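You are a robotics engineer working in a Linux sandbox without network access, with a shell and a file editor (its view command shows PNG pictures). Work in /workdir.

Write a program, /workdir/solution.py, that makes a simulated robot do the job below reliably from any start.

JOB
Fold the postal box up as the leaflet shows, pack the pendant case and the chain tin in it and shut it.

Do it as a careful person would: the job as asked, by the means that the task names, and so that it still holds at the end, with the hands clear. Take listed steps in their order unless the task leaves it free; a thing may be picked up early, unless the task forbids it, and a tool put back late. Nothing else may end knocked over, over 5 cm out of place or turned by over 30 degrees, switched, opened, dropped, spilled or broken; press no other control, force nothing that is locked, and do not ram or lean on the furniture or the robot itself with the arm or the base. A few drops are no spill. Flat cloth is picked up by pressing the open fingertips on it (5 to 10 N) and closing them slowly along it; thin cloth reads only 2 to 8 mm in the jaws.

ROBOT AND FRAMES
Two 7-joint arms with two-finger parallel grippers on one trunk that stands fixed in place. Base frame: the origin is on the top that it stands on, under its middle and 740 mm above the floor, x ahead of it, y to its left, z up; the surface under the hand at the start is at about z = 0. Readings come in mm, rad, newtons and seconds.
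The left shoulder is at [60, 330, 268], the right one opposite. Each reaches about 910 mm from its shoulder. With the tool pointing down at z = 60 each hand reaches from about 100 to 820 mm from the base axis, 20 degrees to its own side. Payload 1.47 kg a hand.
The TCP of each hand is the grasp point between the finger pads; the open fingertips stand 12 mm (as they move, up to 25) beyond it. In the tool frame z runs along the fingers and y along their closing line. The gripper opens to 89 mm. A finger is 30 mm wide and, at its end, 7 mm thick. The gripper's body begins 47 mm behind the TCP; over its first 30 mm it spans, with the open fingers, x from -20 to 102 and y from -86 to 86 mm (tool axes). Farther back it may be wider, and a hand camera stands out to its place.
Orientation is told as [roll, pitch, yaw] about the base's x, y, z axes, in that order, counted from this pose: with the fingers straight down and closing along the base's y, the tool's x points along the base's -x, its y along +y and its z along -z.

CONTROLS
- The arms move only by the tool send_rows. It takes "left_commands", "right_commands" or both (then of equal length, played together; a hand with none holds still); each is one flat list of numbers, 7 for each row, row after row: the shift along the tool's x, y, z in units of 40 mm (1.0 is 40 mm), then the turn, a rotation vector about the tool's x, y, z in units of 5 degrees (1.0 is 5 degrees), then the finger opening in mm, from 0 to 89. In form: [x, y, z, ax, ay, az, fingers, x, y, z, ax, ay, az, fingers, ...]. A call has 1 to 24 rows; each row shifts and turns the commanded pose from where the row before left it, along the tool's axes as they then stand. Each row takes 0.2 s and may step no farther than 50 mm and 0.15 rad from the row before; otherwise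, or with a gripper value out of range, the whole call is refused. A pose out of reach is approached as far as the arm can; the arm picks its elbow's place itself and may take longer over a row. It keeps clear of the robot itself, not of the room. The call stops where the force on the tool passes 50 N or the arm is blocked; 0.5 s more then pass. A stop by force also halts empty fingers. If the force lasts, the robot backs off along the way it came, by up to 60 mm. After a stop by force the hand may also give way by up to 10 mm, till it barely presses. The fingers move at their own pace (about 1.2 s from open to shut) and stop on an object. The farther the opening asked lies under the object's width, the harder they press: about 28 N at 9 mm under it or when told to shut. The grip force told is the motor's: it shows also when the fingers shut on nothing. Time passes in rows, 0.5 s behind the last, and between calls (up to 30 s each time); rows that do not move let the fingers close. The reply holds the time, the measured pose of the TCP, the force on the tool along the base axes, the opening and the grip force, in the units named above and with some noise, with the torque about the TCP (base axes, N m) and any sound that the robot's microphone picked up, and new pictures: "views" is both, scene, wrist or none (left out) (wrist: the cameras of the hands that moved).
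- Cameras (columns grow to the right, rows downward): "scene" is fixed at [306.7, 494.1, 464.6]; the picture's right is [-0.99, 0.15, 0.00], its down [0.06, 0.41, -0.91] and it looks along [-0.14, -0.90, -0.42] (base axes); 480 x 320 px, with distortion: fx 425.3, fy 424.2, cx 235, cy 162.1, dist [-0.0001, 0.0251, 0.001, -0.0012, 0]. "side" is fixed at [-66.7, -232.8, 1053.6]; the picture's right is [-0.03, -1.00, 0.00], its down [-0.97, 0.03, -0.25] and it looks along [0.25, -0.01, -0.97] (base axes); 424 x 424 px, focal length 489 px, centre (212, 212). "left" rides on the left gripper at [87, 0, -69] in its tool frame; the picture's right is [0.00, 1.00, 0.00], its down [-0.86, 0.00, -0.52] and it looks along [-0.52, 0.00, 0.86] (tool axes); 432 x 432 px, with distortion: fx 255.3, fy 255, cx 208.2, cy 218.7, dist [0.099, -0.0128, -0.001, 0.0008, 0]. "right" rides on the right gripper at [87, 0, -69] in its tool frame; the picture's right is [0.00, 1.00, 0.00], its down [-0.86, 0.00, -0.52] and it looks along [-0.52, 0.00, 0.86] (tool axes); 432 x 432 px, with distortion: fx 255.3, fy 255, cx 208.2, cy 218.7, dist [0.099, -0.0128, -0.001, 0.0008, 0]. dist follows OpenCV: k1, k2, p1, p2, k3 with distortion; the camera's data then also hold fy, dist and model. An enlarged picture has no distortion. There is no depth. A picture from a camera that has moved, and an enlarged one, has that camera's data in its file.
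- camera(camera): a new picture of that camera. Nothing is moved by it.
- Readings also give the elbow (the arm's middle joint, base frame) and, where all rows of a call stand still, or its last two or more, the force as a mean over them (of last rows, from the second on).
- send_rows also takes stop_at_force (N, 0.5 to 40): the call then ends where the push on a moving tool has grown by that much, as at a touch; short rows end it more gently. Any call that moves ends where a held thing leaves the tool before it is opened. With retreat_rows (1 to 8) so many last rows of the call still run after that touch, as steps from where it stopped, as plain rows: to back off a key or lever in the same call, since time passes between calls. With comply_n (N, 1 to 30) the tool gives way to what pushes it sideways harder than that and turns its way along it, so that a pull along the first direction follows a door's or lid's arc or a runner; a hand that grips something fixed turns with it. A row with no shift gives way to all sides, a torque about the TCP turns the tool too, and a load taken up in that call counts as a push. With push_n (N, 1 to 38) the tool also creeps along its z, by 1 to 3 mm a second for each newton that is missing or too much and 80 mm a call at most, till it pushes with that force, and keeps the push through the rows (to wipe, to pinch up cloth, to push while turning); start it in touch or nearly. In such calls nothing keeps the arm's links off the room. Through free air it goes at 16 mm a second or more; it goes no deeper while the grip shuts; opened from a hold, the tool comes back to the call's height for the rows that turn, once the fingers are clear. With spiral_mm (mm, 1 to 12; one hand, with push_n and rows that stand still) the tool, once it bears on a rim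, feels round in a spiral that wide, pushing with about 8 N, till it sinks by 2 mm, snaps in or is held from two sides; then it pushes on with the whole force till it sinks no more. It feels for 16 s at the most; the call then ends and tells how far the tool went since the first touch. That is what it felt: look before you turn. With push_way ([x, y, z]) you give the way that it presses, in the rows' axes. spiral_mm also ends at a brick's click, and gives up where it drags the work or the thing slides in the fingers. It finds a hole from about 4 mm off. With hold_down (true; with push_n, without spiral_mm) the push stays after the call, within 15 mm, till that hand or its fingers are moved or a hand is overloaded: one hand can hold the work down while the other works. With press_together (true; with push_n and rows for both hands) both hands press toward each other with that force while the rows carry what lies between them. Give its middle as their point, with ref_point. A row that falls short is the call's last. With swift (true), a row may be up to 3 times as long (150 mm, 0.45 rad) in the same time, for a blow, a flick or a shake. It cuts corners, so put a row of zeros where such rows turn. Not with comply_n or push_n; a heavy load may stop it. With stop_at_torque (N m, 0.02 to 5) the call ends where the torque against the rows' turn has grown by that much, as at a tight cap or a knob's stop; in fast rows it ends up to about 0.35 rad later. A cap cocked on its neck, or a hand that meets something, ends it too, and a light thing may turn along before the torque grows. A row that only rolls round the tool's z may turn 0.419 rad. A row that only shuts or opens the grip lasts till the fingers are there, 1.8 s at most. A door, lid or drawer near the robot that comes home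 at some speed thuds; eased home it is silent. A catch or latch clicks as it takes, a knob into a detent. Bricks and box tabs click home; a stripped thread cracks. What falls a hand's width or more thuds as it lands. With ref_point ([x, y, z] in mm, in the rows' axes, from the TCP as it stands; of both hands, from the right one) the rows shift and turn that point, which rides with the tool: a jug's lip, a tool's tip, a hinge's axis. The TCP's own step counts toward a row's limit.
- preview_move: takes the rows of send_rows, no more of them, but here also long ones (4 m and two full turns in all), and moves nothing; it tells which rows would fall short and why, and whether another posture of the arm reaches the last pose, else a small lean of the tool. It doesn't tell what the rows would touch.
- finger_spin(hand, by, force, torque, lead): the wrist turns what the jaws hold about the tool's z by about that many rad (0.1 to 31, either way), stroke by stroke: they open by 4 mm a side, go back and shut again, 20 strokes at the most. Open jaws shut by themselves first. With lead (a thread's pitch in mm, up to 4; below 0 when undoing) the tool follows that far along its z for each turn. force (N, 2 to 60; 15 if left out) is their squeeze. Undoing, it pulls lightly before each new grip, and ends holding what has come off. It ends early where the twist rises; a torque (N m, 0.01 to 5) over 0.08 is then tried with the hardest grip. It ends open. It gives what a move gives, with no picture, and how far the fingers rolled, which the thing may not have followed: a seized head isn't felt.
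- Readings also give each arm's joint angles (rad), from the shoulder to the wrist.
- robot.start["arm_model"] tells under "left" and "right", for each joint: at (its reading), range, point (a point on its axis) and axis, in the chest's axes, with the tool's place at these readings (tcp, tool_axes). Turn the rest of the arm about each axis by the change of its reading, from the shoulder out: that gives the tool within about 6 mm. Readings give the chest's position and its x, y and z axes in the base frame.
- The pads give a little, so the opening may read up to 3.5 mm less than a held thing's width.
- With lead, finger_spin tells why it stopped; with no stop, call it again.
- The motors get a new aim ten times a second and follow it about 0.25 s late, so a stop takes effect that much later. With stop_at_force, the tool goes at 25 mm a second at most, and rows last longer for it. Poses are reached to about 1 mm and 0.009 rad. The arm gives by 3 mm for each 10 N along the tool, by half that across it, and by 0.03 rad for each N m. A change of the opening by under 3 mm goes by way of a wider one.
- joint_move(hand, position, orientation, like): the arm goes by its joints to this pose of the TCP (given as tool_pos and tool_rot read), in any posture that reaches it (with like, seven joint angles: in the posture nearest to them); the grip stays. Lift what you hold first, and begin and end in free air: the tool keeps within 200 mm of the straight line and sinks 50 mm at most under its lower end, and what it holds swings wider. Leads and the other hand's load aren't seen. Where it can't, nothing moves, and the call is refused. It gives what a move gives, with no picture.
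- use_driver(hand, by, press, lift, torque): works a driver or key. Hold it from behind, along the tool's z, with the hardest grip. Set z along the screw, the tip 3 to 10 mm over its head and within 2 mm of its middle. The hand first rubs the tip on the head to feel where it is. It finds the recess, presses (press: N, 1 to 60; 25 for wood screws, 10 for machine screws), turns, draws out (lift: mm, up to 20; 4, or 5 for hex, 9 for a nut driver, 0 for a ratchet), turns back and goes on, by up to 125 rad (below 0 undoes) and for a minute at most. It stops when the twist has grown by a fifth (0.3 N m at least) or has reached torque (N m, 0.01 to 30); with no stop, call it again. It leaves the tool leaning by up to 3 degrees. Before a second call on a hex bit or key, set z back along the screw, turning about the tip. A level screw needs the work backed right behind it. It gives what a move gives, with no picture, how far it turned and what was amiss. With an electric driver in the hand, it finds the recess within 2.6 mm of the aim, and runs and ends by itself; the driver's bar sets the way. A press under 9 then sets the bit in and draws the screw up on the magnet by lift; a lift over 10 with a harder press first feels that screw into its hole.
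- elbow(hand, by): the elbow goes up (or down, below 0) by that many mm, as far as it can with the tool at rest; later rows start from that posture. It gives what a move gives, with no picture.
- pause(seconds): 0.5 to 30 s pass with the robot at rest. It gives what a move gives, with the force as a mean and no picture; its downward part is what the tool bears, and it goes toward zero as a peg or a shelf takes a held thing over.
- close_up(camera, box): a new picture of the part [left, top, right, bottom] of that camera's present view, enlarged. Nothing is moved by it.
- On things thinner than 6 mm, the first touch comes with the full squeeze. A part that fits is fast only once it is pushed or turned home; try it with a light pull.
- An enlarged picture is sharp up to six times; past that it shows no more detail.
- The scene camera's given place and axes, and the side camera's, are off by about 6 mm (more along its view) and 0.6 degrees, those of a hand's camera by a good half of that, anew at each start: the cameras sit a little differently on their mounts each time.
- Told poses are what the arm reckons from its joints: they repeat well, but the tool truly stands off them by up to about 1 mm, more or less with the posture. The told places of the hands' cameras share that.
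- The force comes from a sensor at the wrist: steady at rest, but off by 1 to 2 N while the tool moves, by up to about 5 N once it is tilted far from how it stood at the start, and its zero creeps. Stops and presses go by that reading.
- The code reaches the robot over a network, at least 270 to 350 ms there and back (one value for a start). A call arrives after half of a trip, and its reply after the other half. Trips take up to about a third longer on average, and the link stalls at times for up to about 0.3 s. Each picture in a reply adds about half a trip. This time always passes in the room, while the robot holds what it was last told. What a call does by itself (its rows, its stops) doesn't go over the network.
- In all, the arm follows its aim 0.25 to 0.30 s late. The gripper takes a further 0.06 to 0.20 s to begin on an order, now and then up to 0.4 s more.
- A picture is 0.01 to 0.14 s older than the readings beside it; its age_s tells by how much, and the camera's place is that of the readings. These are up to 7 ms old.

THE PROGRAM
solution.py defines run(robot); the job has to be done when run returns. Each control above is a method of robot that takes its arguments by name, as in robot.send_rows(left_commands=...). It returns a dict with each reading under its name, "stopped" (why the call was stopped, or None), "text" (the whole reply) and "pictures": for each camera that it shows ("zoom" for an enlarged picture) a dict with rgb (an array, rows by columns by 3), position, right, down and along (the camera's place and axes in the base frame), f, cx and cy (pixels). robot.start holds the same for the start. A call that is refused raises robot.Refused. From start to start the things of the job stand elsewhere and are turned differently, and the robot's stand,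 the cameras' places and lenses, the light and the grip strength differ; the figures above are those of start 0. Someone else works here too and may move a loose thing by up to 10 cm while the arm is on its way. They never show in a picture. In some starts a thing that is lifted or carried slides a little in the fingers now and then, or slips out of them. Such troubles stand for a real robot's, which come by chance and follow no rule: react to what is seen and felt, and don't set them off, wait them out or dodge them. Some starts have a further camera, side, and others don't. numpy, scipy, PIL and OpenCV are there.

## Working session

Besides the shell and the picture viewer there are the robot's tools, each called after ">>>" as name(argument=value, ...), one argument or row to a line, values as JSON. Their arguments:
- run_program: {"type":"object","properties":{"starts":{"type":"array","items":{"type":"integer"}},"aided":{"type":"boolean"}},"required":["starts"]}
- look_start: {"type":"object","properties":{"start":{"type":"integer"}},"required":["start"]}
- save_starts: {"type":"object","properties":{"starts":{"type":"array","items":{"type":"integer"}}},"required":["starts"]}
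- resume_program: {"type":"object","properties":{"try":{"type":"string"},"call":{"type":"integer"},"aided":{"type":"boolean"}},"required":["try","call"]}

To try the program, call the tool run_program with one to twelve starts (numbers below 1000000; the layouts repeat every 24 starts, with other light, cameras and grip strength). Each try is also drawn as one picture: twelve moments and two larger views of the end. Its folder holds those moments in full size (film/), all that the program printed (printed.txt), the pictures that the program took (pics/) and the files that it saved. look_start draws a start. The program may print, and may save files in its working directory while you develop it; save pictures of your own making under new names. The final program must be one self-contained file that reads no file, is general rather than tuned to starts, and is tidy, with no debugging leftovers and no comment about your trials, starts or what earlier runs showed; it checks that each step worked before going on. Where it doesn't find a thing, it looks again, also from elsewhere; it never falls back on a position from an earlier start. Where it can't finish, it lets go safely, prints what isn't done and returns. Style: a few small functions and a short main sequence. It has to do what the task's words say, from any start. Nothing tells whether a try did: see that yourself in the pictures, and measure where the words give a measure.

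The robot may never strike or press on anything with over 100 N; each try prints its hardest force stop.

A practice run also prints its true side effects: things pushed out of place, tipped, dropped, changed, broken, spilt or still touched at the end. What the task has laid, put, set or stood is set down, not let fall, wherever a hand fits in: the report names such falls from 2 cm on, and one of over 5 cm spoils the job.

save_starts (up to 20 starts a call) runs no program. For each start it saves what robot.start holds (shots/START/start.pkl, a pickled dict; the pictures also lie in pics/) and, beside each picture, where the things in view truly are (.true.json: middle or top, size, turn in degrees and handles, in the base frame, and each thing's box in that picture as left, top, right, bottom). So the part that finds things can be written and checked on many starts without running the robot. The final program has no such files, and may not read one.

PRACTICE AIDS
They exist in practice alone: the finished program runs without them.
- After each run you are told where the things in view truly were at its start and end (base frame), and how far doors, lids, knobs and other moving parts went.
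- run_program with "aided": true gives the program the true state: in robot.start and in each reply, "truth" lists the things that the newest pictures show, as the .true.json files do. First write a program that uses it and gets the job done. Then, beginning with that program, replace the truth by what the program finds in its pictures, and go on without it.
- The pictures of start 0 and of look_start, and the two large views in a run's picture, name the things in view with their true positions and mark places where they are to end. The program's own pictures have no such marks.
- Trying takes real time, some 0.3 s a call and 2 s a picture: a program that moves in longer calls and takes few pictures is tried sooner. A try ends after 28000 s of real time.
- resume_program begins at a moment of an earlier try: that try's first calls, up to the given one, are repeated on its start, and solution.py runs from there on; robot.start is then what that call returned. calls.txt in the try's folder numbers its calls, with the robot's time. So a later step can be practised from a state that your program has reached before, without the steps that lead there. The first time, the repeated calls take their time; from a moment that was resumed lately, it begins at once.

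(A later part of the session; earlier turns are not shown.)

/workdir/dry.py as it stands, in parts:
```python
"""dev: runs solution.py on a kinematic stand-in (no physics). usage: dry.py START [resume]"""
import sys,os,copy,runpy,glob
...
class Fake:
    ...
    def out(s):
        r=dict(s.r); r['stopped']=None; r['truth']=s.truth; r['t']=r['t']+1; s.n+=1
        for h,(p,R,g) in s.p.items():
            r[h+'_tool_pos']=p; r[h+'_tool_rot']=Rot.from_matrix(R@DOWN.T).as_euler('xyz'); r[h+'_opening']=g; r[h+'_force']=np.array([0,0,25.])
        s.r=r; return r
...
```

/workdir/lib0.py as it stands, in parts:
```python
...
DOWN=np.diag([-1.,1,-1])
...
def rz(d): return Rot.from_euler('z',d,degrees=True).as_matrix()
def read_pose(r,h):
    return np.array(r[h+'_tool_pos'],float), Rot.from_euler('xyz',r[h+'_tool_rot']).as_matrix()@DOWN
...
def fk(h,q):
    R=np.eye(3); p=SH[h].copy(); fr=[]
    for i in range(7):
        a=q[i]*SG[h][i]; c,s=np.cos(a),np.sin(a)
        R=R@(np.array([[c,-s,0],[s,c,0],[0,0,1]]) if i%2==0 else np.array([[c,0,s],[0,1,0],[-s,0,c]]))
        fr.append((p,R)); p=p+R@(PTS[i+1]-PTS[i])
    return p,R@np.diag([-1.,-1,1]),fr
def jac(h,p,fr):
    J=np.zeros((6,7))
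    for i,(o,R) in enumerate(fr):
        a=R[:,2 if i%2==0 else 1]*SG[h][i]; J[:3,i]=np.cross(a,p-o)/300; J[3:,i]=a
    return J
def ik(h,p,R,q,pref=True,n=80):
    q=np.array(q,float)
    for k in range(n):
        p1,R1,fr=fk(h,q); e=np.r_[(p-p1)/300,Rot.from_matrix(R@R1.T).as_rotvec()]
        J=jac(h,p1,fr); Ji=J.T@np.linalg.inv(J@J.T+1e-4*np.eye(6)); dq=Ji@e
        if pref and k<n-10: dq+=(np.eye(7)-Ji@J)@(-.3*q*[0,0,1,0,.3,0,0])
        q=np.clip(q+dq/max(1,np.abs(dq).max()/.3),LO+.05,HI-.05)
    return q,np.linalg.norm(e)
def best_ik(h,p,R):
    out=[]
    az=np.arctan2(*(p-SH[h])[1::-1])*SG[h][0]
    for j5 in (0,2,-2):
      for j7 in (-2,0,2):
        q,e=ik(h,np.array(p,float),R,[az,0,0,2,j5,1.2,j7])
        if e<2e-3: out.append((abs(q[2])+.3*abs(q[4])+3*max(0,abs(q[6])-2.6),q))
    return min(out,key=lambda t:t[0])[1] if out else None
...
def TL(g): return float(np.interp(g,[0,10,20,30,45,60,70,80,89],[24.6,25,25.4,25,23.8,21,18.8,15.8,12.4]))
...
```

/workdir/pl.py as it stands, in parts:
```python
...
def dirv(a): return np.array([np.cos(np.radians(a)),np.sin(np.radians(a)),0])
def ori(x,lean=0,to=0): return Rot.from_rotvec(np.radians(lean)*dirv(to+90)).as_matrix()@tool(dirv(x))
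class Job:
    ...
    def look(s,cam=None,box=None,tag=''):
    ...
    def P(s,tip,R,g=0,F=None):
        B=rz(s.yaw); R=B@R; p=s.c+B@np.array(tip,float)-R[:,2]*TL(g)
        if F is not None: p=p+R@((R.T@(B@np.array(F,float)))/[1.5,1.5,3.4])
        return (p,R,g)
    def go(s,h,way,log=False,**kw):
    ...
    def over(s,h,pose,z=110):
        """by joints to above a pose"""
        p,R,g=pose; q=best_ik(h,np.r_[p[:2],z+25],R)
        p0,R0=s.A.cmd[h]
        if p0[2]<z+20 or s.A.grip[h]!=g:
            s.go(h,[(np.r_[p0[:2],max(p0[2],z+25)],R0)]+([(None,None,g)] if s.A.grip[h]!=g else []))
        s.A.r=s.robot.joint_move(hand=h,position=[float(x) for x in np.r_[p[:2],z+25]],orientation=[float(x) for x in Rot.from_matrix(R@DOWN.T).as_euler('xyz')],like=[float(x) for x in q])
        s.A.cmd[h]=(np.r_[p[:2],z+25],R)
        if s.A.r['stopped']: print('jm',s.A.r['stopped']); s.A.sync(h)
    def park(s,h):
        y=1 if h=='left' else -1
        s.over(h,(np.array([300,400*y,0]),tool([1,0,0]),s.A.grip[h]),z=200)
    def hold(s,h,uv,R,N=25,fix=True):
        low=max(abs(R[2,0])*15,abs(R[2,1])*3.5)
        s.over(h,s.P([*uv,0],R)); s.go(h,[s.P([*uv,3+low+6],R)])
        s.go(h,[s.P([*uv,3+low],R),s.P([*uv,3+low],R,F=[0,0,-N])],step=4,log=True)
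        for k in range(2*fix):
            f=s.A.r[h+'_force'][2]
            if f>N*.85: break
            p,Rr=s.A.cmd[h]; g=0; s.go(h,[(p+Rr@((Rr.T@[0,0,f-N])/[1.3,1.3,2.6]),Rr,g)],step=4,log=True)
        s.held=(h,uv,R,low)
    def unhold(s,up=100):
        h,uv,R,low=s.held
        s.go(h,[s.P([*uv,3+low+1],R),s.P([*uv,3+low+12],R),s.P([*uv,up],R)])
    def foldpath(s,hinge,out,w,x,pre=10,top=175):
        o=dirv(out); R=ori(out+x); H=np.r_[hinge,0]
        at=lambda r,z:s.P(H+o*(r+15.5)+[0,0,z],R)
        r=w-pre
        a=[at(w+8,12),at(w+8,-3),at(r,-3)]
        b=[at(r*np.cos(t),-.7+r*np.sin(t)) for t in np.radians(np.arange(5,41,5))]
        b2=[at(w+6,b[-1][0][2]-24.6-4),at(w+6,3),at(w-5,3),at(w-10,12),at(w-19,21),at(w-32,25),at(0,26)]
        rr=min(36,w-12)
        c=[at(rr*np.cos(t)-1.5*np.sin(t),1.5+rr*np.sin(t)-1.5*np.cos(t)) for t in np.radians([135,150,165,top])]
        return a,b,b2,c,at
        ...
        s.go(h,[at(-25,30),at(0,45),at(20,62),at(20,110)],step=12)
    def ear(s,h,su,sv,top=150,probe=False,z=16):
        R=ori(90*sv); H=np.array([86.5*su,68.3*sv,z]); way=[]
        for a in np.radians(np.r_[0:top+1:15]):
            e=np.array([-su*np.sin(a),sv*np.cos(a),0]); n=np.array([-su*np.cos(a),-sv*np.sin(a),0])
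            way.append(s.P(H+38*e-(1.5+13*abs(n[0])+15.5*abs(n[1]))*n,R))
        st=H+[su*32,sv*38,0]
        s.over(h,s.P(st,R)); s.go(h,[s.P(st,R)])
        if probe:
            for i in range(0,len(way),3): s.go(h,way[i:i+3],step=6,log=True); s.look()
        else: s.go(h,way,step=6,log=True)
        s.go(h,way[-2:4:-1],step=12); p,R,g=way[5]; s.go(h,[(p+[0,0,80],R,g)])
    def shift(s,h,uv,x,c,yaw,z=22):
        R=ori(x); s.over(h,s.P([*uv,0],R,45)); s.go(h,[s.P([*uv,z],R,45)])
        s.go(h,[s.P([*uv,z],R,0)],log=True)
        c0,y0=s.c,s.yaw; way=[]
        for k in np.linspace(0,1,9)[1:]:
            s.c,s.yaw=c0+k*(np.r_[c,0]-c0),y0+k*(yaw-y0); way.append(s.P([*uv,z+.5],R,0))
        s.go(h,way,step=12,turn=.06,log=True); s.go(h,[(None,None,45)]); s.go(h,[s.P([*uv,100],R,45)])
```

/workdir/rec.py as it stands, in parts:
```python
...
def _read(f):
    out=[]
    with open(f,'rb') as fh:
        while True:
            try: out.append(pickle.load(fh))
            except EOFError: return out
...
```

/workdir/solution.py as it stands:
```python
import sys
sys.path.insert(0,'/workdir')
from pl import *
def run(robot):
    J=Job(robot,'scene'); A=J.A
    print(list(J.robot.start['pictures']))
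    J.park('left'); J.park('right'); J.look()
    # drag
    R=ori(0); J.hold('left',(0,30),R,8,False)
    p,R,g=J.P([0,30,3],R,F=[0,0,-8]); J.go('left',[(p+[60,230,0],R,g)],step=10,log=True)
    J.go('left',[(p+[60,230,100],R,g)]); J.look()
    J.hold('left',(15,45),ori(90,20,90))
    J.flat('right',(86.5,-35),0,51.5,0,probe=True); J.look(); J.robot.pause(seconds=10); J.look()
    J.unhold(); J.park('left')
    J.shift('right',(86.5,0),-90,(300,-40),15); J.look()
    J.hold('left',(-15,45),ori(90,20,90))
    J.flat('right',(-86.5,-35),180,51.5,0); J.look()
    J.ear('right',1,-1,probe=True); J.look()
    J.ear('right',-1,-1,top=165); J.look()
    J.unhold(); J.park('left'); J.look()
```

>>> resume_program(
  try="runs/018_start19",
  call=15,
  aided=true,
)

```text
start 19: the program ran to its end; ended at 185 s after 70 calls; force stops 1, the hardest at 52 N; side effects: none; picture: runs/019_start19/film.png
truly, at the start (base frame, mm): postal box middle [247.0, -236.0, 2.0], turned 24.0 degrees; pendant case middle [55.0, -698.0, 19.0], turned -161.0 degrees; postal box inside top [247.0, -235.0, 3.0], turned 24.0 degrees; chain tin middle [25.0, -609.0, 18.0], turned -161.0 degrees; postal box right back ear middle [311.0, -103.0, 2.0], turned to 0.0 degrees (shut 90.0, open 0.0); postal box right side middle [350.0, -192.0, 2.0], turned to -0.0 degrees (shut 90.0, open 0.0); postal box right lid wing middle [263.0, -20.0, 2.0], turned to 0.0 degrees (shut 90.0, open 0.0); order board middle [40.0, -654.0, 5.0], turned -161.0 degrees; postal box right front ear middle [389.0, -281.0, 2.0], turned to -0.0 degrees (shut 90.0, open 0.0); postal box back wall middle [209.0, -147.0, 2.0], turned to -0.0 degrees (shut 90.0, open 0.0); postal box lid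 middle [172.0, -63.0, 2.0], turned to 0.0 degrees (shut 90.0, open 0.0); postal box leaflet middle [561.0, -379.0, 133.0], turned -98.0 degrees; postal box lid flap middle [137.0, 17.0, 2.0], turned to 0.0 degrees (shut 90.0, open 0.0); postal box front wall middle [286.0, -326.0, 2.0], turned to -0.0 degrees (shut 90.0, open 0.0); postal box wall top middle [298.0, -352.0, 2.0], turned to -0.0 degrees (shut 90.0, open 0.0); polishing cloth middle [336.0, 296.0, 17.0], its own corners [[271.0, 356.0, 12.0], [249.0, 283.0, 10.0], [399.0, 276.0, 1.0], [387.0, 393.0, 1.0]], 25% lying open
truly, at the end (base frame, mm): postal box middle [281.0, -34.0, 2.0], turned 8.0 degrees; pendant case middle [55.0, -698.0, 19.0], turned -161.0 degrees; postal box inside top [281.0, -32.0, 3.0], turned 8.0 degrees; postal box left front ear middle [184.0, -146.0, 4.0], turned to 0.1 degrees (shut 90.0, open 0.0); postal box front wall middle [295.0, -130.0, 2.0], turned to -0.0 degrees (shut 90.0, open 0.0); postal box wall top middle [299.0, -159.0, 2.0], turned to 0.2 degrees (shut 90.0, open 0.0); postal box inner wall middle [303.0, -187.0, 2.0], turned to 0.6 degrees (shut 90.0, open 0.0); postal box left side middle [170.0, -50.0, 4.0], turned to 6.5 degrees (shut 90.0, open 0.0); postal box right front ear middle [387.0, -117.0, 27.0], turned to -10.3 degrees (shut 90.0, open 0.0); postal box right side middle [368.0, -22.0, 27.0], turned to 87.6 degrees (shut 90.0, open 0.0); postal box left back ear middle [157.0, 46.0, 5.0], turned to 0.1 degrees (shut 90.0, open 0.0); polishing cloth middle [336.0, 296.0, 17.0], its own corners [[271.0, 356.0, 12.0], [251.0, 279.0, 8.0], [399.0, 277.0, 1.0], [387.0, 393.0, 1.0]], 25% lying open; postal box back wall middle [268.0, 62.0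, 2.0], turned to 0.0 degrees (shut 90.0, open 0.0); postal box right back ear middle [370.0, 72.0, 26.0], turned to -31.4 degrees (shut 90.0, open 0.0); postal box lid flap middle [243.0, 240.0, 2.0], turned to 0.0 degrees (shut 90.0, open 0.0); postal box lid middle [255.0, 154.0, 2.0], turned to -0.0 degrees (shut 90.0, open 0.0)
truly, parts that move: postal box right back ear turns from 90 (shut) to 0 (open) degrees: 0 at the start, -48.4 to 0.2 on the way, -31.4 at the end; postal box right side turns from 90 (shut) to 0 (open) degrees: -0 at the start, -0 to 152.8 on the way, 87.6 at the end; postal box right lid wing turns from 90 (shut) to 0 (open) degrees: 0 at the start, 0 to 0.2 on the way, 0.2 at the end; postal box right front ear turns from 90 (shut) to 0 (open) degrees: -0 at the start, -48.5 to 3.3 on the way, -10.3 at the end; postal box back wall turns from 90 (shut) to 0 (open) degrees: -0 at the start, -0 to 0.3 on the way, 0 at the end; postal box lid turns from 90 (shut) to 0 (open) degrees: 0 at the start, -0.4 to 0 on the way, -0 at the end; postal box lid flap turns from 90 (shut) to 0 (open) degrees: 0 at the start, 0 to 0 on the way, 0 at the end; postal box front wall turns from 90 (shut) to 0 (open) degrees: -0 at the start, -0 to 0.2 on the way, -0 at the end
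  [25]  [ 285.7 -119.1] 23.6 tilt 0 rbe=-3 rfe=-3 rs=136
#26 t58 l tip[15.6 44.6  7.5] F[-4.9  1.6 21.9] g0.0 r tip[ 77.6 -31.9  21.6] F[ 2.6  0.  15.2] g0.0  
  [27]  [ 285.6 -118.9] 23.4 tilt 0 rbe=-16 rfe=-16 rs=142
#28 t60 l tip[15.5 44.5  7.5] F[-4.9  1.3 21.4] g0.0 r tip[ 77.8 -31.6  18.5] F[ 2.  -0.2 21.7] g0.0  
  [29]  [ 285.6 -118.9] 23.4 tilt 0 rbe=-28 rfe=-28 rs=147
#30 t62 l tip[15.5 44.5  7.5] F[-4.8  1.5 21.6] g0.0 r tip[ 76.8 -31.9  16.7] F[ 7.2  3.6 20.5] g0.0  
  [31]  [ 285.6 -118.9] 23.4 tilt 0 rbe=-48 rfe=-48 rs=153
  [33]  [ 285.6 -119.1] 23.3 tilt 0 rbe=-32 rfe=-32 rs=88
  [35]  [ 285.8 -119.1] 23.4 tilt 0 rbe=-32 rfe=-32 rs=88
#42 t94 r tip[86.3  0.1 22.1] F[-0.4 -0.2  0.4] g2.9  
#43 t97 r tip[85.9 -0.  22. ] F[-0.3 -0.3  0. ] g2.9  
  [46]  [299.4 -39.7] 15.0 tilt 0 rbe=-32 rfe=-32 rs=88
#49 t108 l tip[-15.5  45.    7.3] F[-3.7  3.2 26.5] g0.0  
#53 t120 l tip[-12.9  45.    7.5] F[ 0.4  3.4 25.2] g0.0 r tip[-148.2  -36.    -0.2] F[-17.3  -0.   15.7] g0.0  
#54 t123 l tip[-11.1  44.2   7.4] F[ 4.1  1.2 22.7] g0.0 r tip[-139.5  -38.8   22.8] F[-10.3  -2.8   0.9] g0.0  
#56 t130 l tip[-11.2  44.2   7.4] F[ 3.9  1.9 23.5] g0.0 r tip[-75.5 -35.   27.6] F[-0.5 -0.1  1. ] g0.0  
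#58 t134 l tip[-11.2  44.2   7.4] F[ 4.   2.  23.3] g0.0 r tip[-65.7 -35.    3. ] F[-0.2 -0.   0.8] g0.0  
  [60]  [305.7 -38. ] 17.3 tilt 0 ls=6 rbe=-32 rfe=-32 rs=87
#63 t148 l tip[-16.4  45.    7.4] F[ 3.2  1.6 22.9] g0.0 r tip[ 101.2 -110.1   42.5] F[ 2.3 -3.6 45.4] g0.0  
  [64]  [305.4 -38.2] 17.4 tilt 0 ls=6 rbe=-32 rfe=-9 rs=95
#65 t149 l tip[-16.5  45.3   7.9] F[-0.8  0.5  4.5] g0.0 r tip[  84.9 -110.1   41.4] F[-0.5  0.3  1.3] g0.0 stopped in row 4 (right hand): the force on the tool passed its limit at 52 N (the readings are from after the stop); the commanded pose is now the measured one 
  [66]  [305.3 -38. ] 17.6 tilt 0 ls=6 rbe=-32 rs=104
#67 t153 l tip[-16.6  45.8   8. ] F[-1.3  2.9  6.4] g0.0 r tip[ 53.6 -72.1  26.1] F[  8.4 -10.   19.4] g0.0  
  [68]  [291.7 -25.2] 15.6 tilt 0 ls=6 rbe=-32 rfe=-3 rs=139
#69 t156 l tip[-8.6 29.2  8. ] F[-1.6  2.5  6.3] g0.0 r tip[ 67.7 -62.5  20.5] F[ 6.5 -5.3  9.6] g0.0  
  [70]  [289.6 -24.2] 15.0 tilt 0 ls=6 rbe=-32 rfe=-12 rs=142
  [73]  [281.2 -34.1] 8.0 tilt 0 ls=6 rbe=-31 rfe=-10 rs=88
#78 t173 l tip[-0.1 34.4  8. ] F[-0.7 -0.   4. ] g0.0 r tip[-59.8 -36.5  15.4] F[ 0.1 -0.   0.3] g0.0  
  [81]  [281.7 -34.1] 8.1 tilt 0 ls=6 rbe=-31 rfe=-10 rs=88
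  [85]  [281.2 -34. ] 8.0 tilt 0 ls=6 rbe=-31 rfe=-10 rs=88
```

```bash
cd /workdir
python3 - <<'E'
s=open('pl.py').read()
a=s.index("    def foldpath"); b=s.index("    def ear")
s=s[:a]+'''    def tip(s,h):
        p,R=read_pose(s.A.r,h); B=rz(s.yaw); return B.T@(p+R[:,2]*TL(s.A.r[h+'_opening'])-s.c),B.T@s.A.r[h+'_force']
    def lift(s,h,hinge,out,w,x,pre=9,to=40):
        o=dirv(out); R=ori(out+x); H=np.r_[hinge,0]
        at=lambda r,z:s.P(H+o*(r+15.5)+[0,0,z],R)
        s.over(h,at(w+8,12)); s.go(h,[at(w+8,12)]); s.go(h,[at(w+8,-2.5),at(w-pre,-2.5)],step=5,log=True)
        t,F=s.tip(h); d=(t-H)@o-15.5-w
        if abs(d)<12: s.c=s.c+rz(s.yaw)@o*d; pre+=d
        pre*=np.clip(10/max(F@o,3),.9,2); r=w-pre
        s.go(h,[at(r,-2.5)]+[at(r*np.cos(t),-.7+r*np.sin(t)) for t in np.radians(np.arange(5,to+1,5))],log=True)
        z=r*np.sin(np.radians(to))
        s.go(h,[at(w+6,z-4),at(w+6,3),at(w-7,3)],step=6,log=True)
        s.go(h,[at(w-12,12),at(w-20,21),at(w-32,25),at(0,26)],step=6,log=True)
        return at
    def overfold(s,at,top,rr=34):
        return [at(rr*np.cos(t)-1.5*np.sin(t),1.5+rr*np.sin(t)-1.5*np.cos(t)) for t in np.radians(np.r_[125:top:15,top])]
'''+s[b:]
open('pl.py','w').write(s)
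s=open('solution.py').read()
s=s[:s.index("    J.hold('left',(15,45)")]+'''    J.hold('left',(-22,0),ori(180,15,180))
    at=J.lift('right',(86.5,0),0,51.5,0)
    for T in (0,0,5,20):
        J.go('right',J.overfold(at,128),step=6,log=True)
        if T: J.robot.pause(seconds=T); J.look(tag='held')
        J.go('right',[at(15,26)],step=10); J.look(tag='free')
    J.go('right',[at(30,26),at(30,110)])
    J.unhold(); J.park('left')
    J.shift('right',(86.5,0),-90,(300,-40),15); J.look()
    J.hold('left',(22,0),ori(60,15,0))
    at=J.lift('right',(-86.5,0),180,51.5,0)
    J.go('right',J.overfold(at,131),step=6,log=True); J.look(tag='held');J.robot.pause(seconds=10)
    J.go('right',[at(30,26),at(30,110)],step=10); J.look()
    J.unhold(); J.park('left'); J.look()
'''
open('solution.py','w').write(s)
s=open('lib0.py').read()
s=s.replace("      for j7 in (-2,0,2):\n        q,e=ik(h,np.array(p,float),R,[az,0,j3","      for j7 in (-2.8,-1,1,2.8):\n        q,e=ik(h,np.array(p,float),R,[az,0,j3")
open('lib0.py','w').write(s)
E
echo 15 10 > resume.txt; python3 dry.py 19 r >/dev/null
```

```text
!! hands 0.0 call 40
!! hands 0.0 call 41
!! hands 0.0 call 42
!! hands 0.0 call 43
Traceback (most recent call last):
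  File "/workdir/dry.py", line 44, in <module>
    runpy.run_path('/workdir/solution.py')['run'](f); print('dry ok',f.n,file=sys.stderr)
    ~~~~~~~~~~~~~~~~~~~~~~~~~~~~~~~~~~~~~~~~~~~~~^^^
  File "/workdir/solution.py", line 22, in run
    at=J.lift('right',(-86.5,0),180,51.5,0)
  File "/workdir/pl.py", line 82, in lift
    s.over(h,at(w+8,12)); s.go(h,[at(w+8,12)]); s.go(h,[at(w+8,-2.5),at(w-pre,-2.5)],step=5,log=True)
    ~~~~~~^^^^^^^^^^^^^^
  File "/workdir/pl.py", line 59, in over
    s.A.r=s.robot.joint_move(hand=h,position=[float(x) for x in np.r_[p[:2],z+25]],orientation=[float(x) for x in Rot.from_matrix(R@DOWN.T).as_euler('xyz')],like=[float(x) for x in q])
                                                                                                                                                                                     ^
TypeError: 'NoneType' object is not iterable
```

```bash
cd /workdir; sed -i "s/r\['truth'\]=s.truth;/r['truth']=s.truth if s.n<3 and r['t']<10 else [];/" dry.py; sed -i "s/ori(60,15,0)/ori(0,15,0)/" solution.py; python3 dry.py 19 r >/dev/null
```

```text
!! hands 0.0 call 40
!! hands 0.0 call 41
!! hands 0.0 call 42
!! hands 0.0 call 43
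dry ok 58
```

```bash
cd /workdir; sed -i "s/(300,-40),15); J.look()/(300,-40),15); J.park('right'); J.look()/" solution.py; python3 dry.py 19 r >/dev/null
```

```text
dry ok 60
```

>>> resume_program(
  try="runs/015_start19",
  call=10,
  aided=true,
)

```text
start 19: the program ran to its end; ended at 178 s after 62 calls; force stops 0; side effects: none; picture: runs/020_start19/film.png
truly, at the start (base frame, mm): postal box middle [247.0, -236.0, 2.0], turned 24.0 degrees; pendant case middle [55.0, -698.0, 19.0], turned -161.0 degrees; postal box inside top [247.0, -235.0, 3.0], turned 24.0 degrees; chain tin middle [25.0, -609.0, 18.0], turned -161.0 degrees; postal box right back ear middle [311.0, -103.0, 2.0], turned to 0.0 degrees (shut 90.0, open 0.0); postal box right side middle [350.0, -192.0, 2.0], turned to -0.0 degrees (shut 90.0, open 0.0); postal box right lid wing middle [263.0, -20.0, 2.0], turned to 0.0 degrees (shut 90.0, open 0.0); order board middle [40.0, -654.0, 5.0], turned -161.0 degrees; postal box right front ear middle [389.0, -281.0, 2.0], turned to -0.0 degrees (shut 90.0, open 0.0); postal box back wall middle [209.0, -147.0, 2.0], turned to -0.0 degrees (shut 90.0, open 0.0); postal box lid middle [172.0, -63.0, 2.0], turned to 0.0 degrees (shut 90.0, open 0.0); postal box leaflet middle [561.0, -379.0, 133.0], turned -98.0 degrees; postal box lid flap middle [137.0, 17.0, 2.0], turned to 0.0 degrees (shut 90.0, open 0.0); postal box front wall middle [286.0, -326.0, 2.0], turned to -0.0 degrees (shut 90.0, open 0.0); postal box wall top middle [298.0, -352.0, 2.0], turned to -0.0 degrees (shut 90.0, open 0.0); polishing cloth middle [336.0, 296.0, 17.0], its own corners [[271.0, 356.0, 12.0], [249.0, 283.0, 10.0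], [399.0, 276.0, 1.0], [387.0, 393.0, 1.0]], 25% lying open
truly, at the end (base frame, mm): postal box middle [306.0, -42.0, 2.0], turned 15.0 degrees; pendant case middle [55.0, -698.0, 19.0], turned -161.0 degrees; postal box inside top [306.0, -40.0, 3.0], turned 15.0 degrees; chain tin middle [25.0, -609.0, 18.0], turned -161.0 degrees; postal box left side middle [198.0, -71.0, 2.0], turned to 0.0 degrees (shut 90.0, open 0.0); postal box left front ear middle [223.0, -165.0, 2.0], turned to 0.1 degrees (shut 90.0, open 0.0); postal box left back ear middle [173.0, 23.0, 2.0], turned to 0.2 degrees (shut 90.0, open 0.0); postal box front wall middle [331.0, -136.0, 2.0], turned to 0.1 degrees (shut 90.0, open 0.0); postal box back wall middle [281.0, 52.0, 2.0], turned to 0.0 degrees (shut 90.0, open 0.0); postal box wall top middle [339.0, -164.0, 2.0], turned to 0.0 degrees (shut 90.0, open 0.0); polishing cloth middle [336.0, 296.0, 17.0], its own corners [[271.0, 356.0, 12.0], [249.0, 283.0, 10.0], [399.0, 276.0, 1.0], [387.0, 393.0, 1.0]], 25% lying open; postal box left lid wing middle [159.0, 118.0, 2.0], turned to 0.1 degrees (shut 90.0, open 0.0); postal box inner wall middle [346.0, -191.0, 2.0], turned to -0.0 degrees (shut 90.0, open 0.0); postal box right side middle [396.0, -18.0, 26.0], turned to 75.9 degrees (shut 90.0, open 0.0); postal box lid middle [258.0, 141.0, 2.0], turned to 0.0 degrees (shut 90.0, open 0.0); postal box right front ear middle [421.0, -112.0, 26.0], turned to -0.0 degrees (shut 90.0, open 0.0)
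truly, parts that move: postal box right back ear turns from 90 (shut) to 0 (open) degrees: 0 at the start, 0 to 0.1 on the way, 0.1 at the end; postal box right side turns from 90 (shut) to 0 (open) degrees: -0 at the start, -0 to 128.4 on the way, 75.9 at the end; postal box right lid wing turns from 90 (shut) to 0 (open) degrees: 0 at the start, 0 to 0.2 on the way, 0.2 at the end; postal box right front ear turns from 90 (shut) to 0 (open) degrees: -0 at the start, -0 to -0 on the way, -0 at the end; postal box back wall turns from 90 (shut) to 0 (open) degrees: -0 at the start, -0 to 0.1 on the way, 0 at the end; postal box lid turns from 90 (shut) to 0 (open) degrees: 0 at the start, -0.1 to 0 on the way, 0 at the end; postal box lid flap turns from 90 (shut) to 0 (open) degrees: 0 at the start, 0 to 0 on the way, 0 at the end; postal box front wall turns from 90 (shut) to 0 (open) degrees: -0 at the start, -0 to 0.2 on the way, 0.1 at the end
resume check 24.5 None []
  [10]  [ 289.3 -116.9] 25.3 tilt 0 
#14 t34 l tip[-22.8  -1.6   6.1] F[ 2.8  5.4 16.2] g0.0  
#15 t35 l tip[-22.9  -1.8   6.2] F[ 4.   8.2 22.9] g0.0  
#19 t44 l tip[-25.9  -4.4   6.1] F[ 0.6  2.7 19.5] g0.0 r tip[148.9  -0.5  -0.1] F[ 7.1 -1.1  1.4] g0.0  
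#20 t47 l tip[-23.3  -5.    5.9] F[-1.7  1.7 18.6] g0.0 r tip[141.1  -0.3  30.9] F[ 8.1 -0.4  1.3] g0.0  
#21 t50 l tip[-23.3  -5.    5.9] F[-1.8  1.6 18.7] g0.0 r tip[149.4  -0.2   5.1] F[ 4.4 -0.7  0.8] g0.0  
#22 t54 l tip[-23.5  -5.1   5.9] F[-2.   1.6 18.4] g0.0 r tip[103.6   0.3  27.7] F[2.7 0.3 1.3] g0.0  
#23 t56 l tip[-23.5  -5.1   5.9] F[-1.9  1.4 18.5] g0.0 r tip[81.4 -0.3 30.6] F[4.4 0.1 0.2] g0.0  
  [25] free [ 285.2 -123. ] 26.1 tilt 0 rs=72
#26 t61 l tip[-21.8  -1.    5.9] F[-1.8  1.2 18.5] g0.0 r tip[80.7 -0.3 30.6] F[2.9 0.6 1. ] g0.0  
  [28] free [ 285.2 -123. ] 26.1 tilt 0 rs=74
#29 t65 l tip[-21.8  -1.    5.9] F[-2.   1.4 18.4] g0.0 r tip[80.4  0.1 30.3] F[3.4 1.3 1.2] g0.0  
  [31] held [ 285.3 -123. ] 26.0 tilt 0 rs=128
  [33] free [ 285.3 -123. ] 26.0 tilt 0 rs=75
#34 t76 l tip[-21.9  -1.    5.9] F[-1.9  1.3 18.4] g0.0 r tip[80.3  0.2 30.1] F[ 2.9 -0.2  1. ] g0.0  
  [36] held [ 285.3 -123.2] 25.9 tilt 0 rs=128
  [38] free [ 285.3 -123.2] 25.9 tilt 0 rs=76
#46 t116 r tip[86.1  0.2 22.7] F[-0.5  0.1  1.4] g2.9  
#47 t119 r tip[85.9  0.  22.6] F[-0.1 -0.4  0.2] g3.2  
  [52]  [299. -40.] 15.0 tilt 0 
#55 t134 l tip[23.2 -1.2  6.4] F[-5.6  5.6 18.1] g0.0  
#56 t135 l tip[24.3 -2.1  6. ] F[-6.8  7.3 22.7] g0.0  
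#60 t145 l tip[27.4 -3.8  6.1] F[-1.7  3.4 18.9] g0.0 r tip[-147.5   -0.2   -0.3] F[-12.3   0.3  10.1] g0.0  
#61 t147 l tip[22.4 -4.4  6. ] F[-0.3  2.1 18. ] g0.0 r tip[-139.1   -0.1   30.8] F[0.  0.1 0.7] g0.0  
#62 t150 l tip[23.8 -4.7  6. ] F[ 1.2  1.4 16.9] g0.0 r tip[-151.    -1.1    2.8] F[-10.7  -0.1   5.1] g0.0  
#63 t154 l tip[23.8 -4.7  6. ] F[ 1.3  1.7 17. ] g0.0 r tip[-101.8   -0.2   26.1] F[-0.  -0.4  0.4] g0.0  
#64 t156 l tip[23.8 -4.7  6. ] F[ 1.2  1.7 17.1] g0.0 r tip[-78.4  -0.3  28.4] F[-0.4 -0.2  0.4] g0.0  
  [65] held [306.6 -42.1] 14.9 tilt 0 rs=76
  [68]  [306.6 -42.1] 14.9 tilt 0 rs=76
  [72]  [306.4 -41.9] 14.8 tilt 0 rs=76
```

```bash
cd /workdir; cat > comp.py <<'E'
from lib0 import *
from rec import _read
import glob,sys
rows=[]
for run in sys.argv[1:]:
    R_=_read(glob.glob(f'runs/{run}_*/rec.pkl')[0]); cmd={h:read_pose(R_[0][2],h) for h in('left','right')}; ok={'left':1,'right':1}
    for n,k,r in R_[1:]:
        if not isinstance(r,dict): continue
        if n=='joint_move': cmd[k['hand']]=(np.array(k['position']),Rot.from_euler('xyz',k['orientation']).as_matrix()@DOWN); ok[k['hand']]=1
        if n=='send_rows':
            for h in cmd:
                c=k.get(h+'_commands')
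                if not c: continue
                p,R=cmd[h]
                for w in np.reshape(c,(-1,7)): p=p+R@w[:3]*40; R=R@Rot.from_rotvec(np.radians(w[3:6]*5)).as_matrix()
                cmd[h]=(p,R)
            if r['stopped']: ok={'left':0,'right':0}
            for h in cmd:
                if not ok[h] or not k.get(h+'_commands'): continue
                p,R=read_pose(r,h); F=np.array(r[h+'_force']); T=np.array(r[h+'_wrist_torque'])
                rows.append((h,np.array(r[h+'_joint angles']),np.r_[p-cmd[h][0],Rot.from_matrix(R@cmd[h][1].T).as_rotvec()*150],F,T))
A=[];b=[];seen=set();use=[]
for h,q,d,F,T in rows:
    key=tuple(np.round(d,3))
    if np.linalg.norm(F)<4 or key in seen: continue
    seen.add(key)
    p,R,fr=fk(h,q); J=jac(h,p,fr); J[:3]*=300
    tau=J.T@np.r_[F,T*1000]; J2=J.copy(); J2[3:]*=150
    A.append(J2*tau); b.append(d); use.append((h,F,d))
A=np.array(A);b=np.array(b)
from scipy.optimize import nnls
c,_=nnls(A.reshape(-1,7)*1e-6,b.ravel()); print('compliance urad/Nmm',np.round(c,3).tolist(),'-> k Nm/rad',1e3/np.maximum(c,1e-3))
res=b-A@c*1e-6; print(len(b),'rms',res.std(0).round(2).tolist(),b.std(0))
for (h,F,d),e in list(zip(use,res))[::max(1,len(use)//22)]: print(h[0],F,d,e)
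free=np.array([d for h,q,d,F,T in rows if np.linalg.norm(F)<1.5]); print('free',free.mean(0),free.std(0))
E
python3 comp.py 012 014 018 019 020
```

```text
compliance urad/Nmm [1.07, 2.354, 1.314, 0.22, 2.259, 3.769, 41.116] -> k Nm/rad [ 934.6  424.8  761.  4545.8  442.6  265.3   24.3]
50 rms [1.17, 1.01, 1.5, 0.83, 1.25, 0.38] [3.5 2.3 5.5 0.9 1.1 0.7]
l [ 5.5  2.8 37. ] [-0.2 -0.6  6.1 -0.3 -0.7  0.3] [-3.7 -0.4  1.4 -0.1  1.1 -0. ]
r [ 9.2 -2.1 -0.8] [ 5.9 -2.5  0.5  0.1 -1.5 -0.6] [-0.1  0.4 -0.6 -0.2 -0.5  0.9]
r [ 8.8 -1.5 -1.6] [ 5.9 -2.8 -0.4  0.1 -1.5 -0.6] [ 0.4 -0.1 -1.  -0.1 -0.6  0.8]
r [ 8.2 -3.3 -1.1] [ 6.  -3.1 -0.3 -0.6 -1.5 -1.6] [ 0.6  0.3 -0.4 -0.4 -0.9 -0.3]
r [ 7.7 -3.9  1. ] [ 6.4 -3.   1.2 -0.5 -1.3 -1.9] [ 0.9  0.   0.1 -0.5 -0.5 -0.7]
r [ 4.3 -0.5  1.5] [ 2.8 -0.4  1.6  0.1 -0.5 -0.6] [-0.2  0.1 -0.1 -0.4  0.1  0. ]
r [ 4.5 -1.   0.6] [ 0.6 -0.7  0.4 -0.3 -0.7 -0.6] [-2.4  0.3 -0.4 -0.5 -0.3  0.2]
r [-4.1 -0.9  9.3] [-1.7  2.4  4.6  1.3  0.5  0.8] [-0.6 -1.  -0.2 -0.2  0.9 -0.3]
r [0.5 0.3 6.8] [ 1.7  1.6  3.8  1.1 -0.5  1.4] [ 0.5 -1.  -0.5 -0.3  0.2  0.1]
l [-0.6  1.7  5.1] [ 0.4 -0.4  2.  -0.4 -0.2 -0.2] [-0.   0.9 -1.3  0.4  0.1 -0. ]
l [-1.8  1.4 15.4] [ 1.7 -2.8  7.8 -0.7  0.   0.3] [-0.8  1.7  0.1  1.9  1.9  0.5]
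r [-3.1 -1.4  7.1] [ 0.4 -0.1  2.8 -0.3 -0.1  0.3] [-0.4 -0.9  0.2 -0.6  0.4  0.2]
r [10.2  1.  -0.6] [ 5.6 -0.2  2.   0.5 -2.9 -0.4] [ 0.9 -0.3 -1.4 -0.6 -0.8  0. ]
r [9.8 1.3 0.2] [ 5.2  0.3  2.4  0.5 -2.9 -0.1] [ 0.6 -0.  -1.2 -0.6 -0.8  0.2]
r [9.9 1.9 0.8] [ 6.7  0.9  2.9  0.9 -2.4 -0.8] [ 1.7  0.2 -1.3 -0.3 -0.1 -0.5]
r [3.6 1.5 0.9] [ 1.5  0.6  1.8  0.4 -0.9 -0.5] [-0.2 -0.1  0.3 -0.1 -0.  -0.3]
r [ 2.4  1.1 15.2] [ 4.7  2.5  9.3  0.7 -1.5 -0.3] [-0.1 -0.1  3.1 -0.9  1.4 -0.3]
r [ 5.2  6.2 20.5] [ 8.3  6.8 13.7  2.2 -2.5  0.1] [ 0.8  1.5  4.  -0.5  2.3 -0.1]
r [-16.7  -4.5  15.7] [-4.2 -2.1  2.8 -0.9  0.9  1.5] [-2.5 -1.6  2.8 -0.3  0.7  0.6]
r [-5.6 -6.1 40.7] [ 7.3  2.6 21.7  1.7 -0.9 -0.3] [-1.7 -1.1  3.  -1.5  4.8 -0.4]
l [ 0.2  6.1 16.2] [ 2.1 -0.7  7.2 -0.5  0.1 -0.1] [-1.1  1.2 -0.5  1.   1.  -0.2]
r [6.9 2.  1.4] [ 3.9  1.4  2.4  0.7 -1.5 -0. ] [ 0.2  0.3 -1.1 -0.5  0.2  0.2]
r [4.3 1.3 0.8] [ 2.6  1.   2.1  0.4 -0.9  0.3] [ 0.4  0.4  0.1 -0.2  0.1  0.4]
l [-6.9  4.  18.1] [-0.8 -1.4  7.5 -0.3 -0.7 -0.5] [-0.6  1.7  1.   0.9  0.  -0.4]
r [-12.   -2.9  10.1] [-2.8 -0.8  2.2 -0.9  0.4  0.8] [-1.3 -0.9  1.9 -0.6  0.3 -0. ]
free [-0.2  0.   0.1 -0.2 -0.2 -0. ] [0.4 0.4 0.4 0.3 0.3 0.4]
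```

```bash
cd /workdir; python3 - <<'E'
s=open('comp.py').read()
s=s.replace("A.append(J2*tau);","A.append(np.c_[J2*tau,np.r_[F,0,0,0]*1e6,np.r_[R[:,2]*(R[:,2]@F),0,0,0]*1e6,J2[:,:6]*np.sign(tau[:6])*(abs(tau[:6])>300)*1e3]);").replace("A.reshape(-1,7)","A.reshape(-1,15)")
s=s.replace("c,_=nnls(A.reshape(-1,15)*1e-6,b.ravel())","c=np.r_[nnls(A[:,:,:9].reshape(-1,9)*1e-6,b.ravel())[0],np.zeros(6)]")
s=s.replace("for (h,F,d),e in list","if 0:\n  for (h,F,d),e in list")
open('comp.py','w').write(s)
E
python3 comp.py 012 014 018 019 020
```

```text
compliance urad/Nmm [0.0, 0.818, 1.971, 1.186, 0.118, 1.549, 39.095, 0.098, 0.152, 0.0, 0.0, 0.0, 0.0, 0.0, 0.0] -> k Nm/rad [1000000.     1222.8     507.3     842.9    8469.2     645.8      25.6   10178.5    6559.1 1000000.  1000000.  1000000.  1000000.  1000000.  1000000. ]
50 rms [0.76, 0.5, 1.11, 0.39, 0.84, 0.38] [3.5 2.3 5.5 0.9 1.1 0.7]
free [-0.2  0.   0.1 -0.2 -0.2 -0. ] [0.4 0.4 0.4 0.3 0.3 0.4]
```

```bash
cd /workdir
python3 - <<'E'
s=open('pl.py').read()
a=s.index("    def hold("); b=s.index("    def unhold")
s=s[:a]+'''    def hold0(s,h,uv,R,N=25,fix=True):
        low=max(abs(R[2,0])*15,abs(R[2,1])*3.5)
        s.over(h,s.P([*uv,0],R)); s.go(h,[s.P([*uv,3+low+6],R)])
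        s.go(h,[s.P([*uv,3+low],R),s.P([*uv,3+low],R,F=[0,0,-N])],step=4,log=True)
    def C(s,h):
        p,R,fr=fk(h,s.A.r[h+'_joint angles']); Jv=jac(h,p+25*R[:,2],fr)[:3]*300
        return .12*np.eye(3)+.16*np.outer(R[:,2],R[:,2])+Jv*np.array([.5,.9,1.5,1.1,.8,1.6,0])*1e-6@Jv.T
    def L(s,h,pose,F):
        """pose commanded so that the tool bears F (box axes) there"""
        return (pose[0]-s.C(h)@rz(s.yaw)@np.array(F,float),*pose[1:])
    def press(s,h,F,tol=2.5,n=3):
        for k in range(n):
            e=np.array(F)-s.tip(h)[1]
            if np.linalg.norm(e)<tol: break
            s.go(h,[s.L(h,(*s.A.cmd[h],s.A.grip[h]),e)],step=4,log=True)
    def hold(s,h,uv,R,F):
        low=max(abs(R[2,0])*15,abs(R[2,1])*3.5); at=s.P([*uv,3+low],R)
        s.over(h,at); s.go(h,[s.P([*uv,3+low+6],R)])
        s.go(h,[at,s.L(h,at,F)],step=4,log=True); s.press(h,F,4)
        s.held=(h,uv,R,low)
'''+s[b:]
a=s.index("    def lift("); b=s.index("    def overfold")
s=s[:a]+'''    def lift(s,h,hinge,out,w,x,N=11,to=38,second=True):
        o=dirv(out); R=ori(out+x); H=np.r_[hinge,0.]; up=np.array([0,0,1.])
        at=lambda r,z:s.P(H+o*(r+15.5)+[0,0,z],R)
        s.over(h,at(w+8,12)); s.go(h,[at(w+8,10)]); s.go(h,[s.L(h,at(w+8,0),5*up)],step=4,log=True)
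        t,F=s.tip(h); z0=t[2] if F[2]>1.5 else t[2]-1
        s.go(h,[s.L(h,at(w+4,z0),2.5*up),s.L(h,at(w,z0),2.5*up+1.5*o),s.L(h,at(w,z0),2.5*up+N*o)],step=4,log=True)
        s.press(h,2.5*up+N*o)
        t,F=s.tip(h); d=(t-H)@o-15.5-w
        s.c=s.c+rz(s.yaw)@o*d
        e=s.A.cmd[h][0]-s.L(h,at(w,z0),F)[0]; T=210/w; way=[]
        for t in np.radians(np.linspace(0,to,9)[1:]):
            rad=o*np.cos(t)+up*np.sin(t); tan=up*np.cos(t)-o*np.sin(t)
            p,Rr,g=s.L(h,at(w*np.cos(t)+1.5*np.sin(t),z0+w*np.sin(t)),N*rad-T*tan); way.append((p+e,Rr,g))
        s.go(h,way,log=True)
        z=w*np.sin(np.radians(to))
        if not second:
            s.go(h,[at(w*np.cos(np.radians(to))+4,z-4),at(w+6,z-15)],step=8); return at
        s.go(h,[at(w*.85+4,z-4),at(w+6,z-12),at(w+6,3),s.L(h,at(w-1,3),7*o)],step=6,log=True)
        s.go(h,[s.L(h,at(w*.92,12),7*o),s.L(h,at(w*.75,21),5*o),at(w*.4,25),at(0,26)],step=6,log=True)
        return at
'''+s[b:]
a=s.index("    def ear("); b=s.index("    def shift")
s=s[:a]+'''    def pinch(s,h,uv,R,z=24,g=50):
        s.over(h,s.P([*uv,z],R,g)); s.go(h,[s.P([*uv,65],R,g)]); s.go(h,[s.P([*uv,z],R,g)],step=10)
        s.go(h,[s.P([*uv,z],R,0)],log=True); s.pin=(h,uv,R,z,g)
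    def unpinch(s):
        h,uv,R,z,g=s.pin
        s.go(h,[(None,None,g)]); s.go(h,[s.P([*uv,100],R,g)])
    def ear(s,h,su,sv,top=150,probe=False,z=16):
        R=ori(90*sv); H=np.array([86.5*su,68.3*sv,z]); way=[]
        for a in np.radians(np.r_[0:top+1:15]):
            e=np.array([-su*np.sin(a),sv*np.cos(a),0]); n=np.array([-su*np.cos(a),-sv*np.sin(a),0])
            way.append(s.P(H+38*e-(1.5+13*abs(n[0])+15.5*abs(n[1]))*n,R))
        st=H+[su*28,sv*38,0]
        s.over(h,s.P(st,R)); s.go(h,[s.P(st+[0,0,45],R)]); s.go(h,[s.P(st,R)],step=10)
        if probe:
            for i in (0,4,8): s.go(h,way[i:i+4],step=6,log=True); s.look()
        else: s.go(h,way,step=6,log=True)
        s.go(h,way[-2:3:-1],step=12); p,R,g=way[4]; s.go(h,[(p+[0,0,80],R,g)])
    def roll(s,h,x=0,g=45,probe=True):
        R=ori(x); prof=np.array([(0,0),(3,0),(6,3),(13,10),(13,40)])
        at=lambda v,z,g=g:s.P([0,-71.6+v-g/2,z],R,g)      # v: inner face of the leading finger
        s.over(h,at(-125,20)); s.go(h,[at(-125,18)])
        way=[at(-112,18)]+[at(-104*np.cos(t)-13,107*np.sin(t)-22) for t in np.radians([28,36,45,55,65,75,85])]
        s.go(h,way,step=8,log=True); s.look()
        way=[]
        for b in np.radians([10,25,40,55,70,85]):
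            e=np.array([np.sin(b),np.cos(b)]); n=np.array([np.cos(b),-np.sin(b)])
            c=np.array([0,53.1])+42*e-1.5*n-prof[np.argmax(prof@n)]; way.append(at(*c))
        s.go(h,way[:3],step=6,log=True); s.look(); s.go(h,way[3:],step=6,log=True); s.look()
        s.go(h,[at(41,52),at(42,40),at(42,26)],step=5,log=True); s.look()
        s.go(h,[at(k-2.5,26,k) for k in (41,37,33,29,25,21,17,13)],log=True); s.look()
        s.go(h,[s.P([0,-68.2,26],R,0)],log=True); s.look()
        s.go(h,[(None,None,30)]); s.go(h,[s.P([0,-68.2,100],R,30)])
'''+s[b:]
open('pl.py','w').write(s)
s=open('solution.py').read()
s=s[:s.index("    J.hold('left',(-22,0)")].replace("J.hold(","J.hold0(")+'''    J.hold('left',(-22,0),ori(180,15,180),[-4,0,32])
    at=J.lift('right',(86.5,0),0,51.5,0)
    J.go('right',[J.L('right',w,[2,0,2]) for w in J.overfold(at,135)],step=6,log=True); J.look(tag='held')
    J.go('right',[at(30,26),at(30,110)],step=15)
    J.unhold(); J.park('left'); J.look()
    J.shift('right',(89,0),-90,(300,-40),15); J.park('right'); J.look()
    J.hold('left',(22,0),ori(0,15,0),[4,0,32])
    at=J.lift('right',(-86.5,0),180,51.5,0)
    J.go('right',[J.L('right',w,[-2,0,2]) for w in J.overfold(at,135)],step=6,log=True); J.look(tag='held')
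    J.go('right',[at(30,26),at(30,110)],step=15); J.park('right')
    J.unhold(); J.look()
    for su in (1,-1):
        J.pinch('left',(86.5*su,50),ori(90,15,90))
        J.ear('right',su,-1,probe=su==1); J.look(); J.unpinch()
        J.pinch('right',(86.5*su,-45),ori(-90,15,-90))
        J.ear('left',su,1); J.unpinch(); J.look(); J.park('right')
    J.hold('left',(0,30),ori(90,20,90),[0,4,32])
    at=J.lift('right',(0,-71.6),-90,107.4,0,N=8,to=42,second=False); J.look()
    J.roll('right')
    J.unhold(); J.park('left'); J.look()
'''
open('solution.py','w').write(s)
s=open('dry.py').read()
s=s.replace("r[h+'_force']=np.array([0,0,25.])","r[h+'_force']=np.array([0,0,0.])").replace("f=Fake(","Job.press=lambda *a,**k:0\nJob.C=lambda *a:np.eye(3)*.05\nf=Fake(")
open('dry.py','w').write(s)
E
python3 dry.py 19 r >/dev/null
```

```text
!! hands 7.4 call 77
Traceback (most recent call last):
  File "/workdir/dry.py", line 46, in <module>
    runpy.run_path('/workdir/solution.py')['run'](f); print('dry ok',f.n,file=sys.stderr)
    ~~~~~~~~~~~~~~~~~~~~~~~~~~~~~~~~~~~~~~~~~~~~~^^^
  File "/workdir/solution.py", line 27, in run
    J.ear('left',su,1); J.unpinch(); J.look(); J.park('right')
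    ~~~~~^^^^^^^^^^^^^
  File "/workdir/pl.py", line 124, in ear
    s.over(h,s.P(st,R)); s.go(h,[s.P(st+[0,0,45],R)]); s.go(h,[s.P(st,R)],step=10)
    ~~~~~~^^^^^^^^^^^^^
  File "/workdir/pl.py", line 59, in over
    s.A.r=s.robot.joint_move(hand=h,position=[float(x) for x in np.r_[p[:2],z+25]],orientation=[float(x) for x in Rot.from_matrix(R@DOWN.T).as_euler('xyz')],like=[float(x) for x in q])
                                                                                                                                                                                     ^
TypeError: 'NoneType' object is not iterable
```

```bash
cd /workdir; python3 - <<'E'
s=open('pl.py').read()
s=s.replace("def ear(s,h,su,sv,top=150,probe=False,z=16):\n        R=ori(90*sv);","def ear(s,h,su,sv,top=150,probe=False,z=16,x=None):\n        R=ori(90*sv if x is None else x,8,90*sv);")
s=s.replace("(1.5+13*abs(n[0])+15.5*abs(n[1]))*n","(1.5+13*abs(n@R[:,1])+15.5*abs(n@R[:,0]))*n")
s=s.replace("st=H+[su*28,sv*38,0]","st=H+[su*32,sv*38,0]")
open('pl.py','w').write(s)
s=open('solution.py').read()
s=s.replace("J.ear('left',su,1)","J.ear('left',su,1,x=60)").replace("(300,-40),15)","(310,-40),8)")
open('solution.py','w').write(s)
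s=open('pl.py').read()
s=s.replace("        p0,R0=s.A.cmd[h]\n","        p0,R0=s.A.cmd[h]\n        if abs(q[6])>2.6 or abs(q[2])>.5: print('!! posture',s.robot._n,h,q.round(2).tolist(),file=__import__('sys').stderr)\n")
open('pl.py','w').write(s)
E
python3 dry.py 19 r >/dev/null
```

```text
!! posture 94 left [1.13, -0.37, -0.03, 2.78, 0.16, 0.49, 2.68]
!! hands 8.0 call 138
!! hands 1.9 call 140
dry ok 151
```

```bash
cd /workdir; sed -i "s/J.hold('left',(0,30),ori(90,20,90)/J.hold('left',(0,36),ori(90,27,90)/" solution.py; python3 dry.py 19 r >/dev/null
```

```text
!! posture 94 left [1.13, -0.37, -0.03, 2.78, 0.16, 0.49, 2.68]
dry ok 151
```

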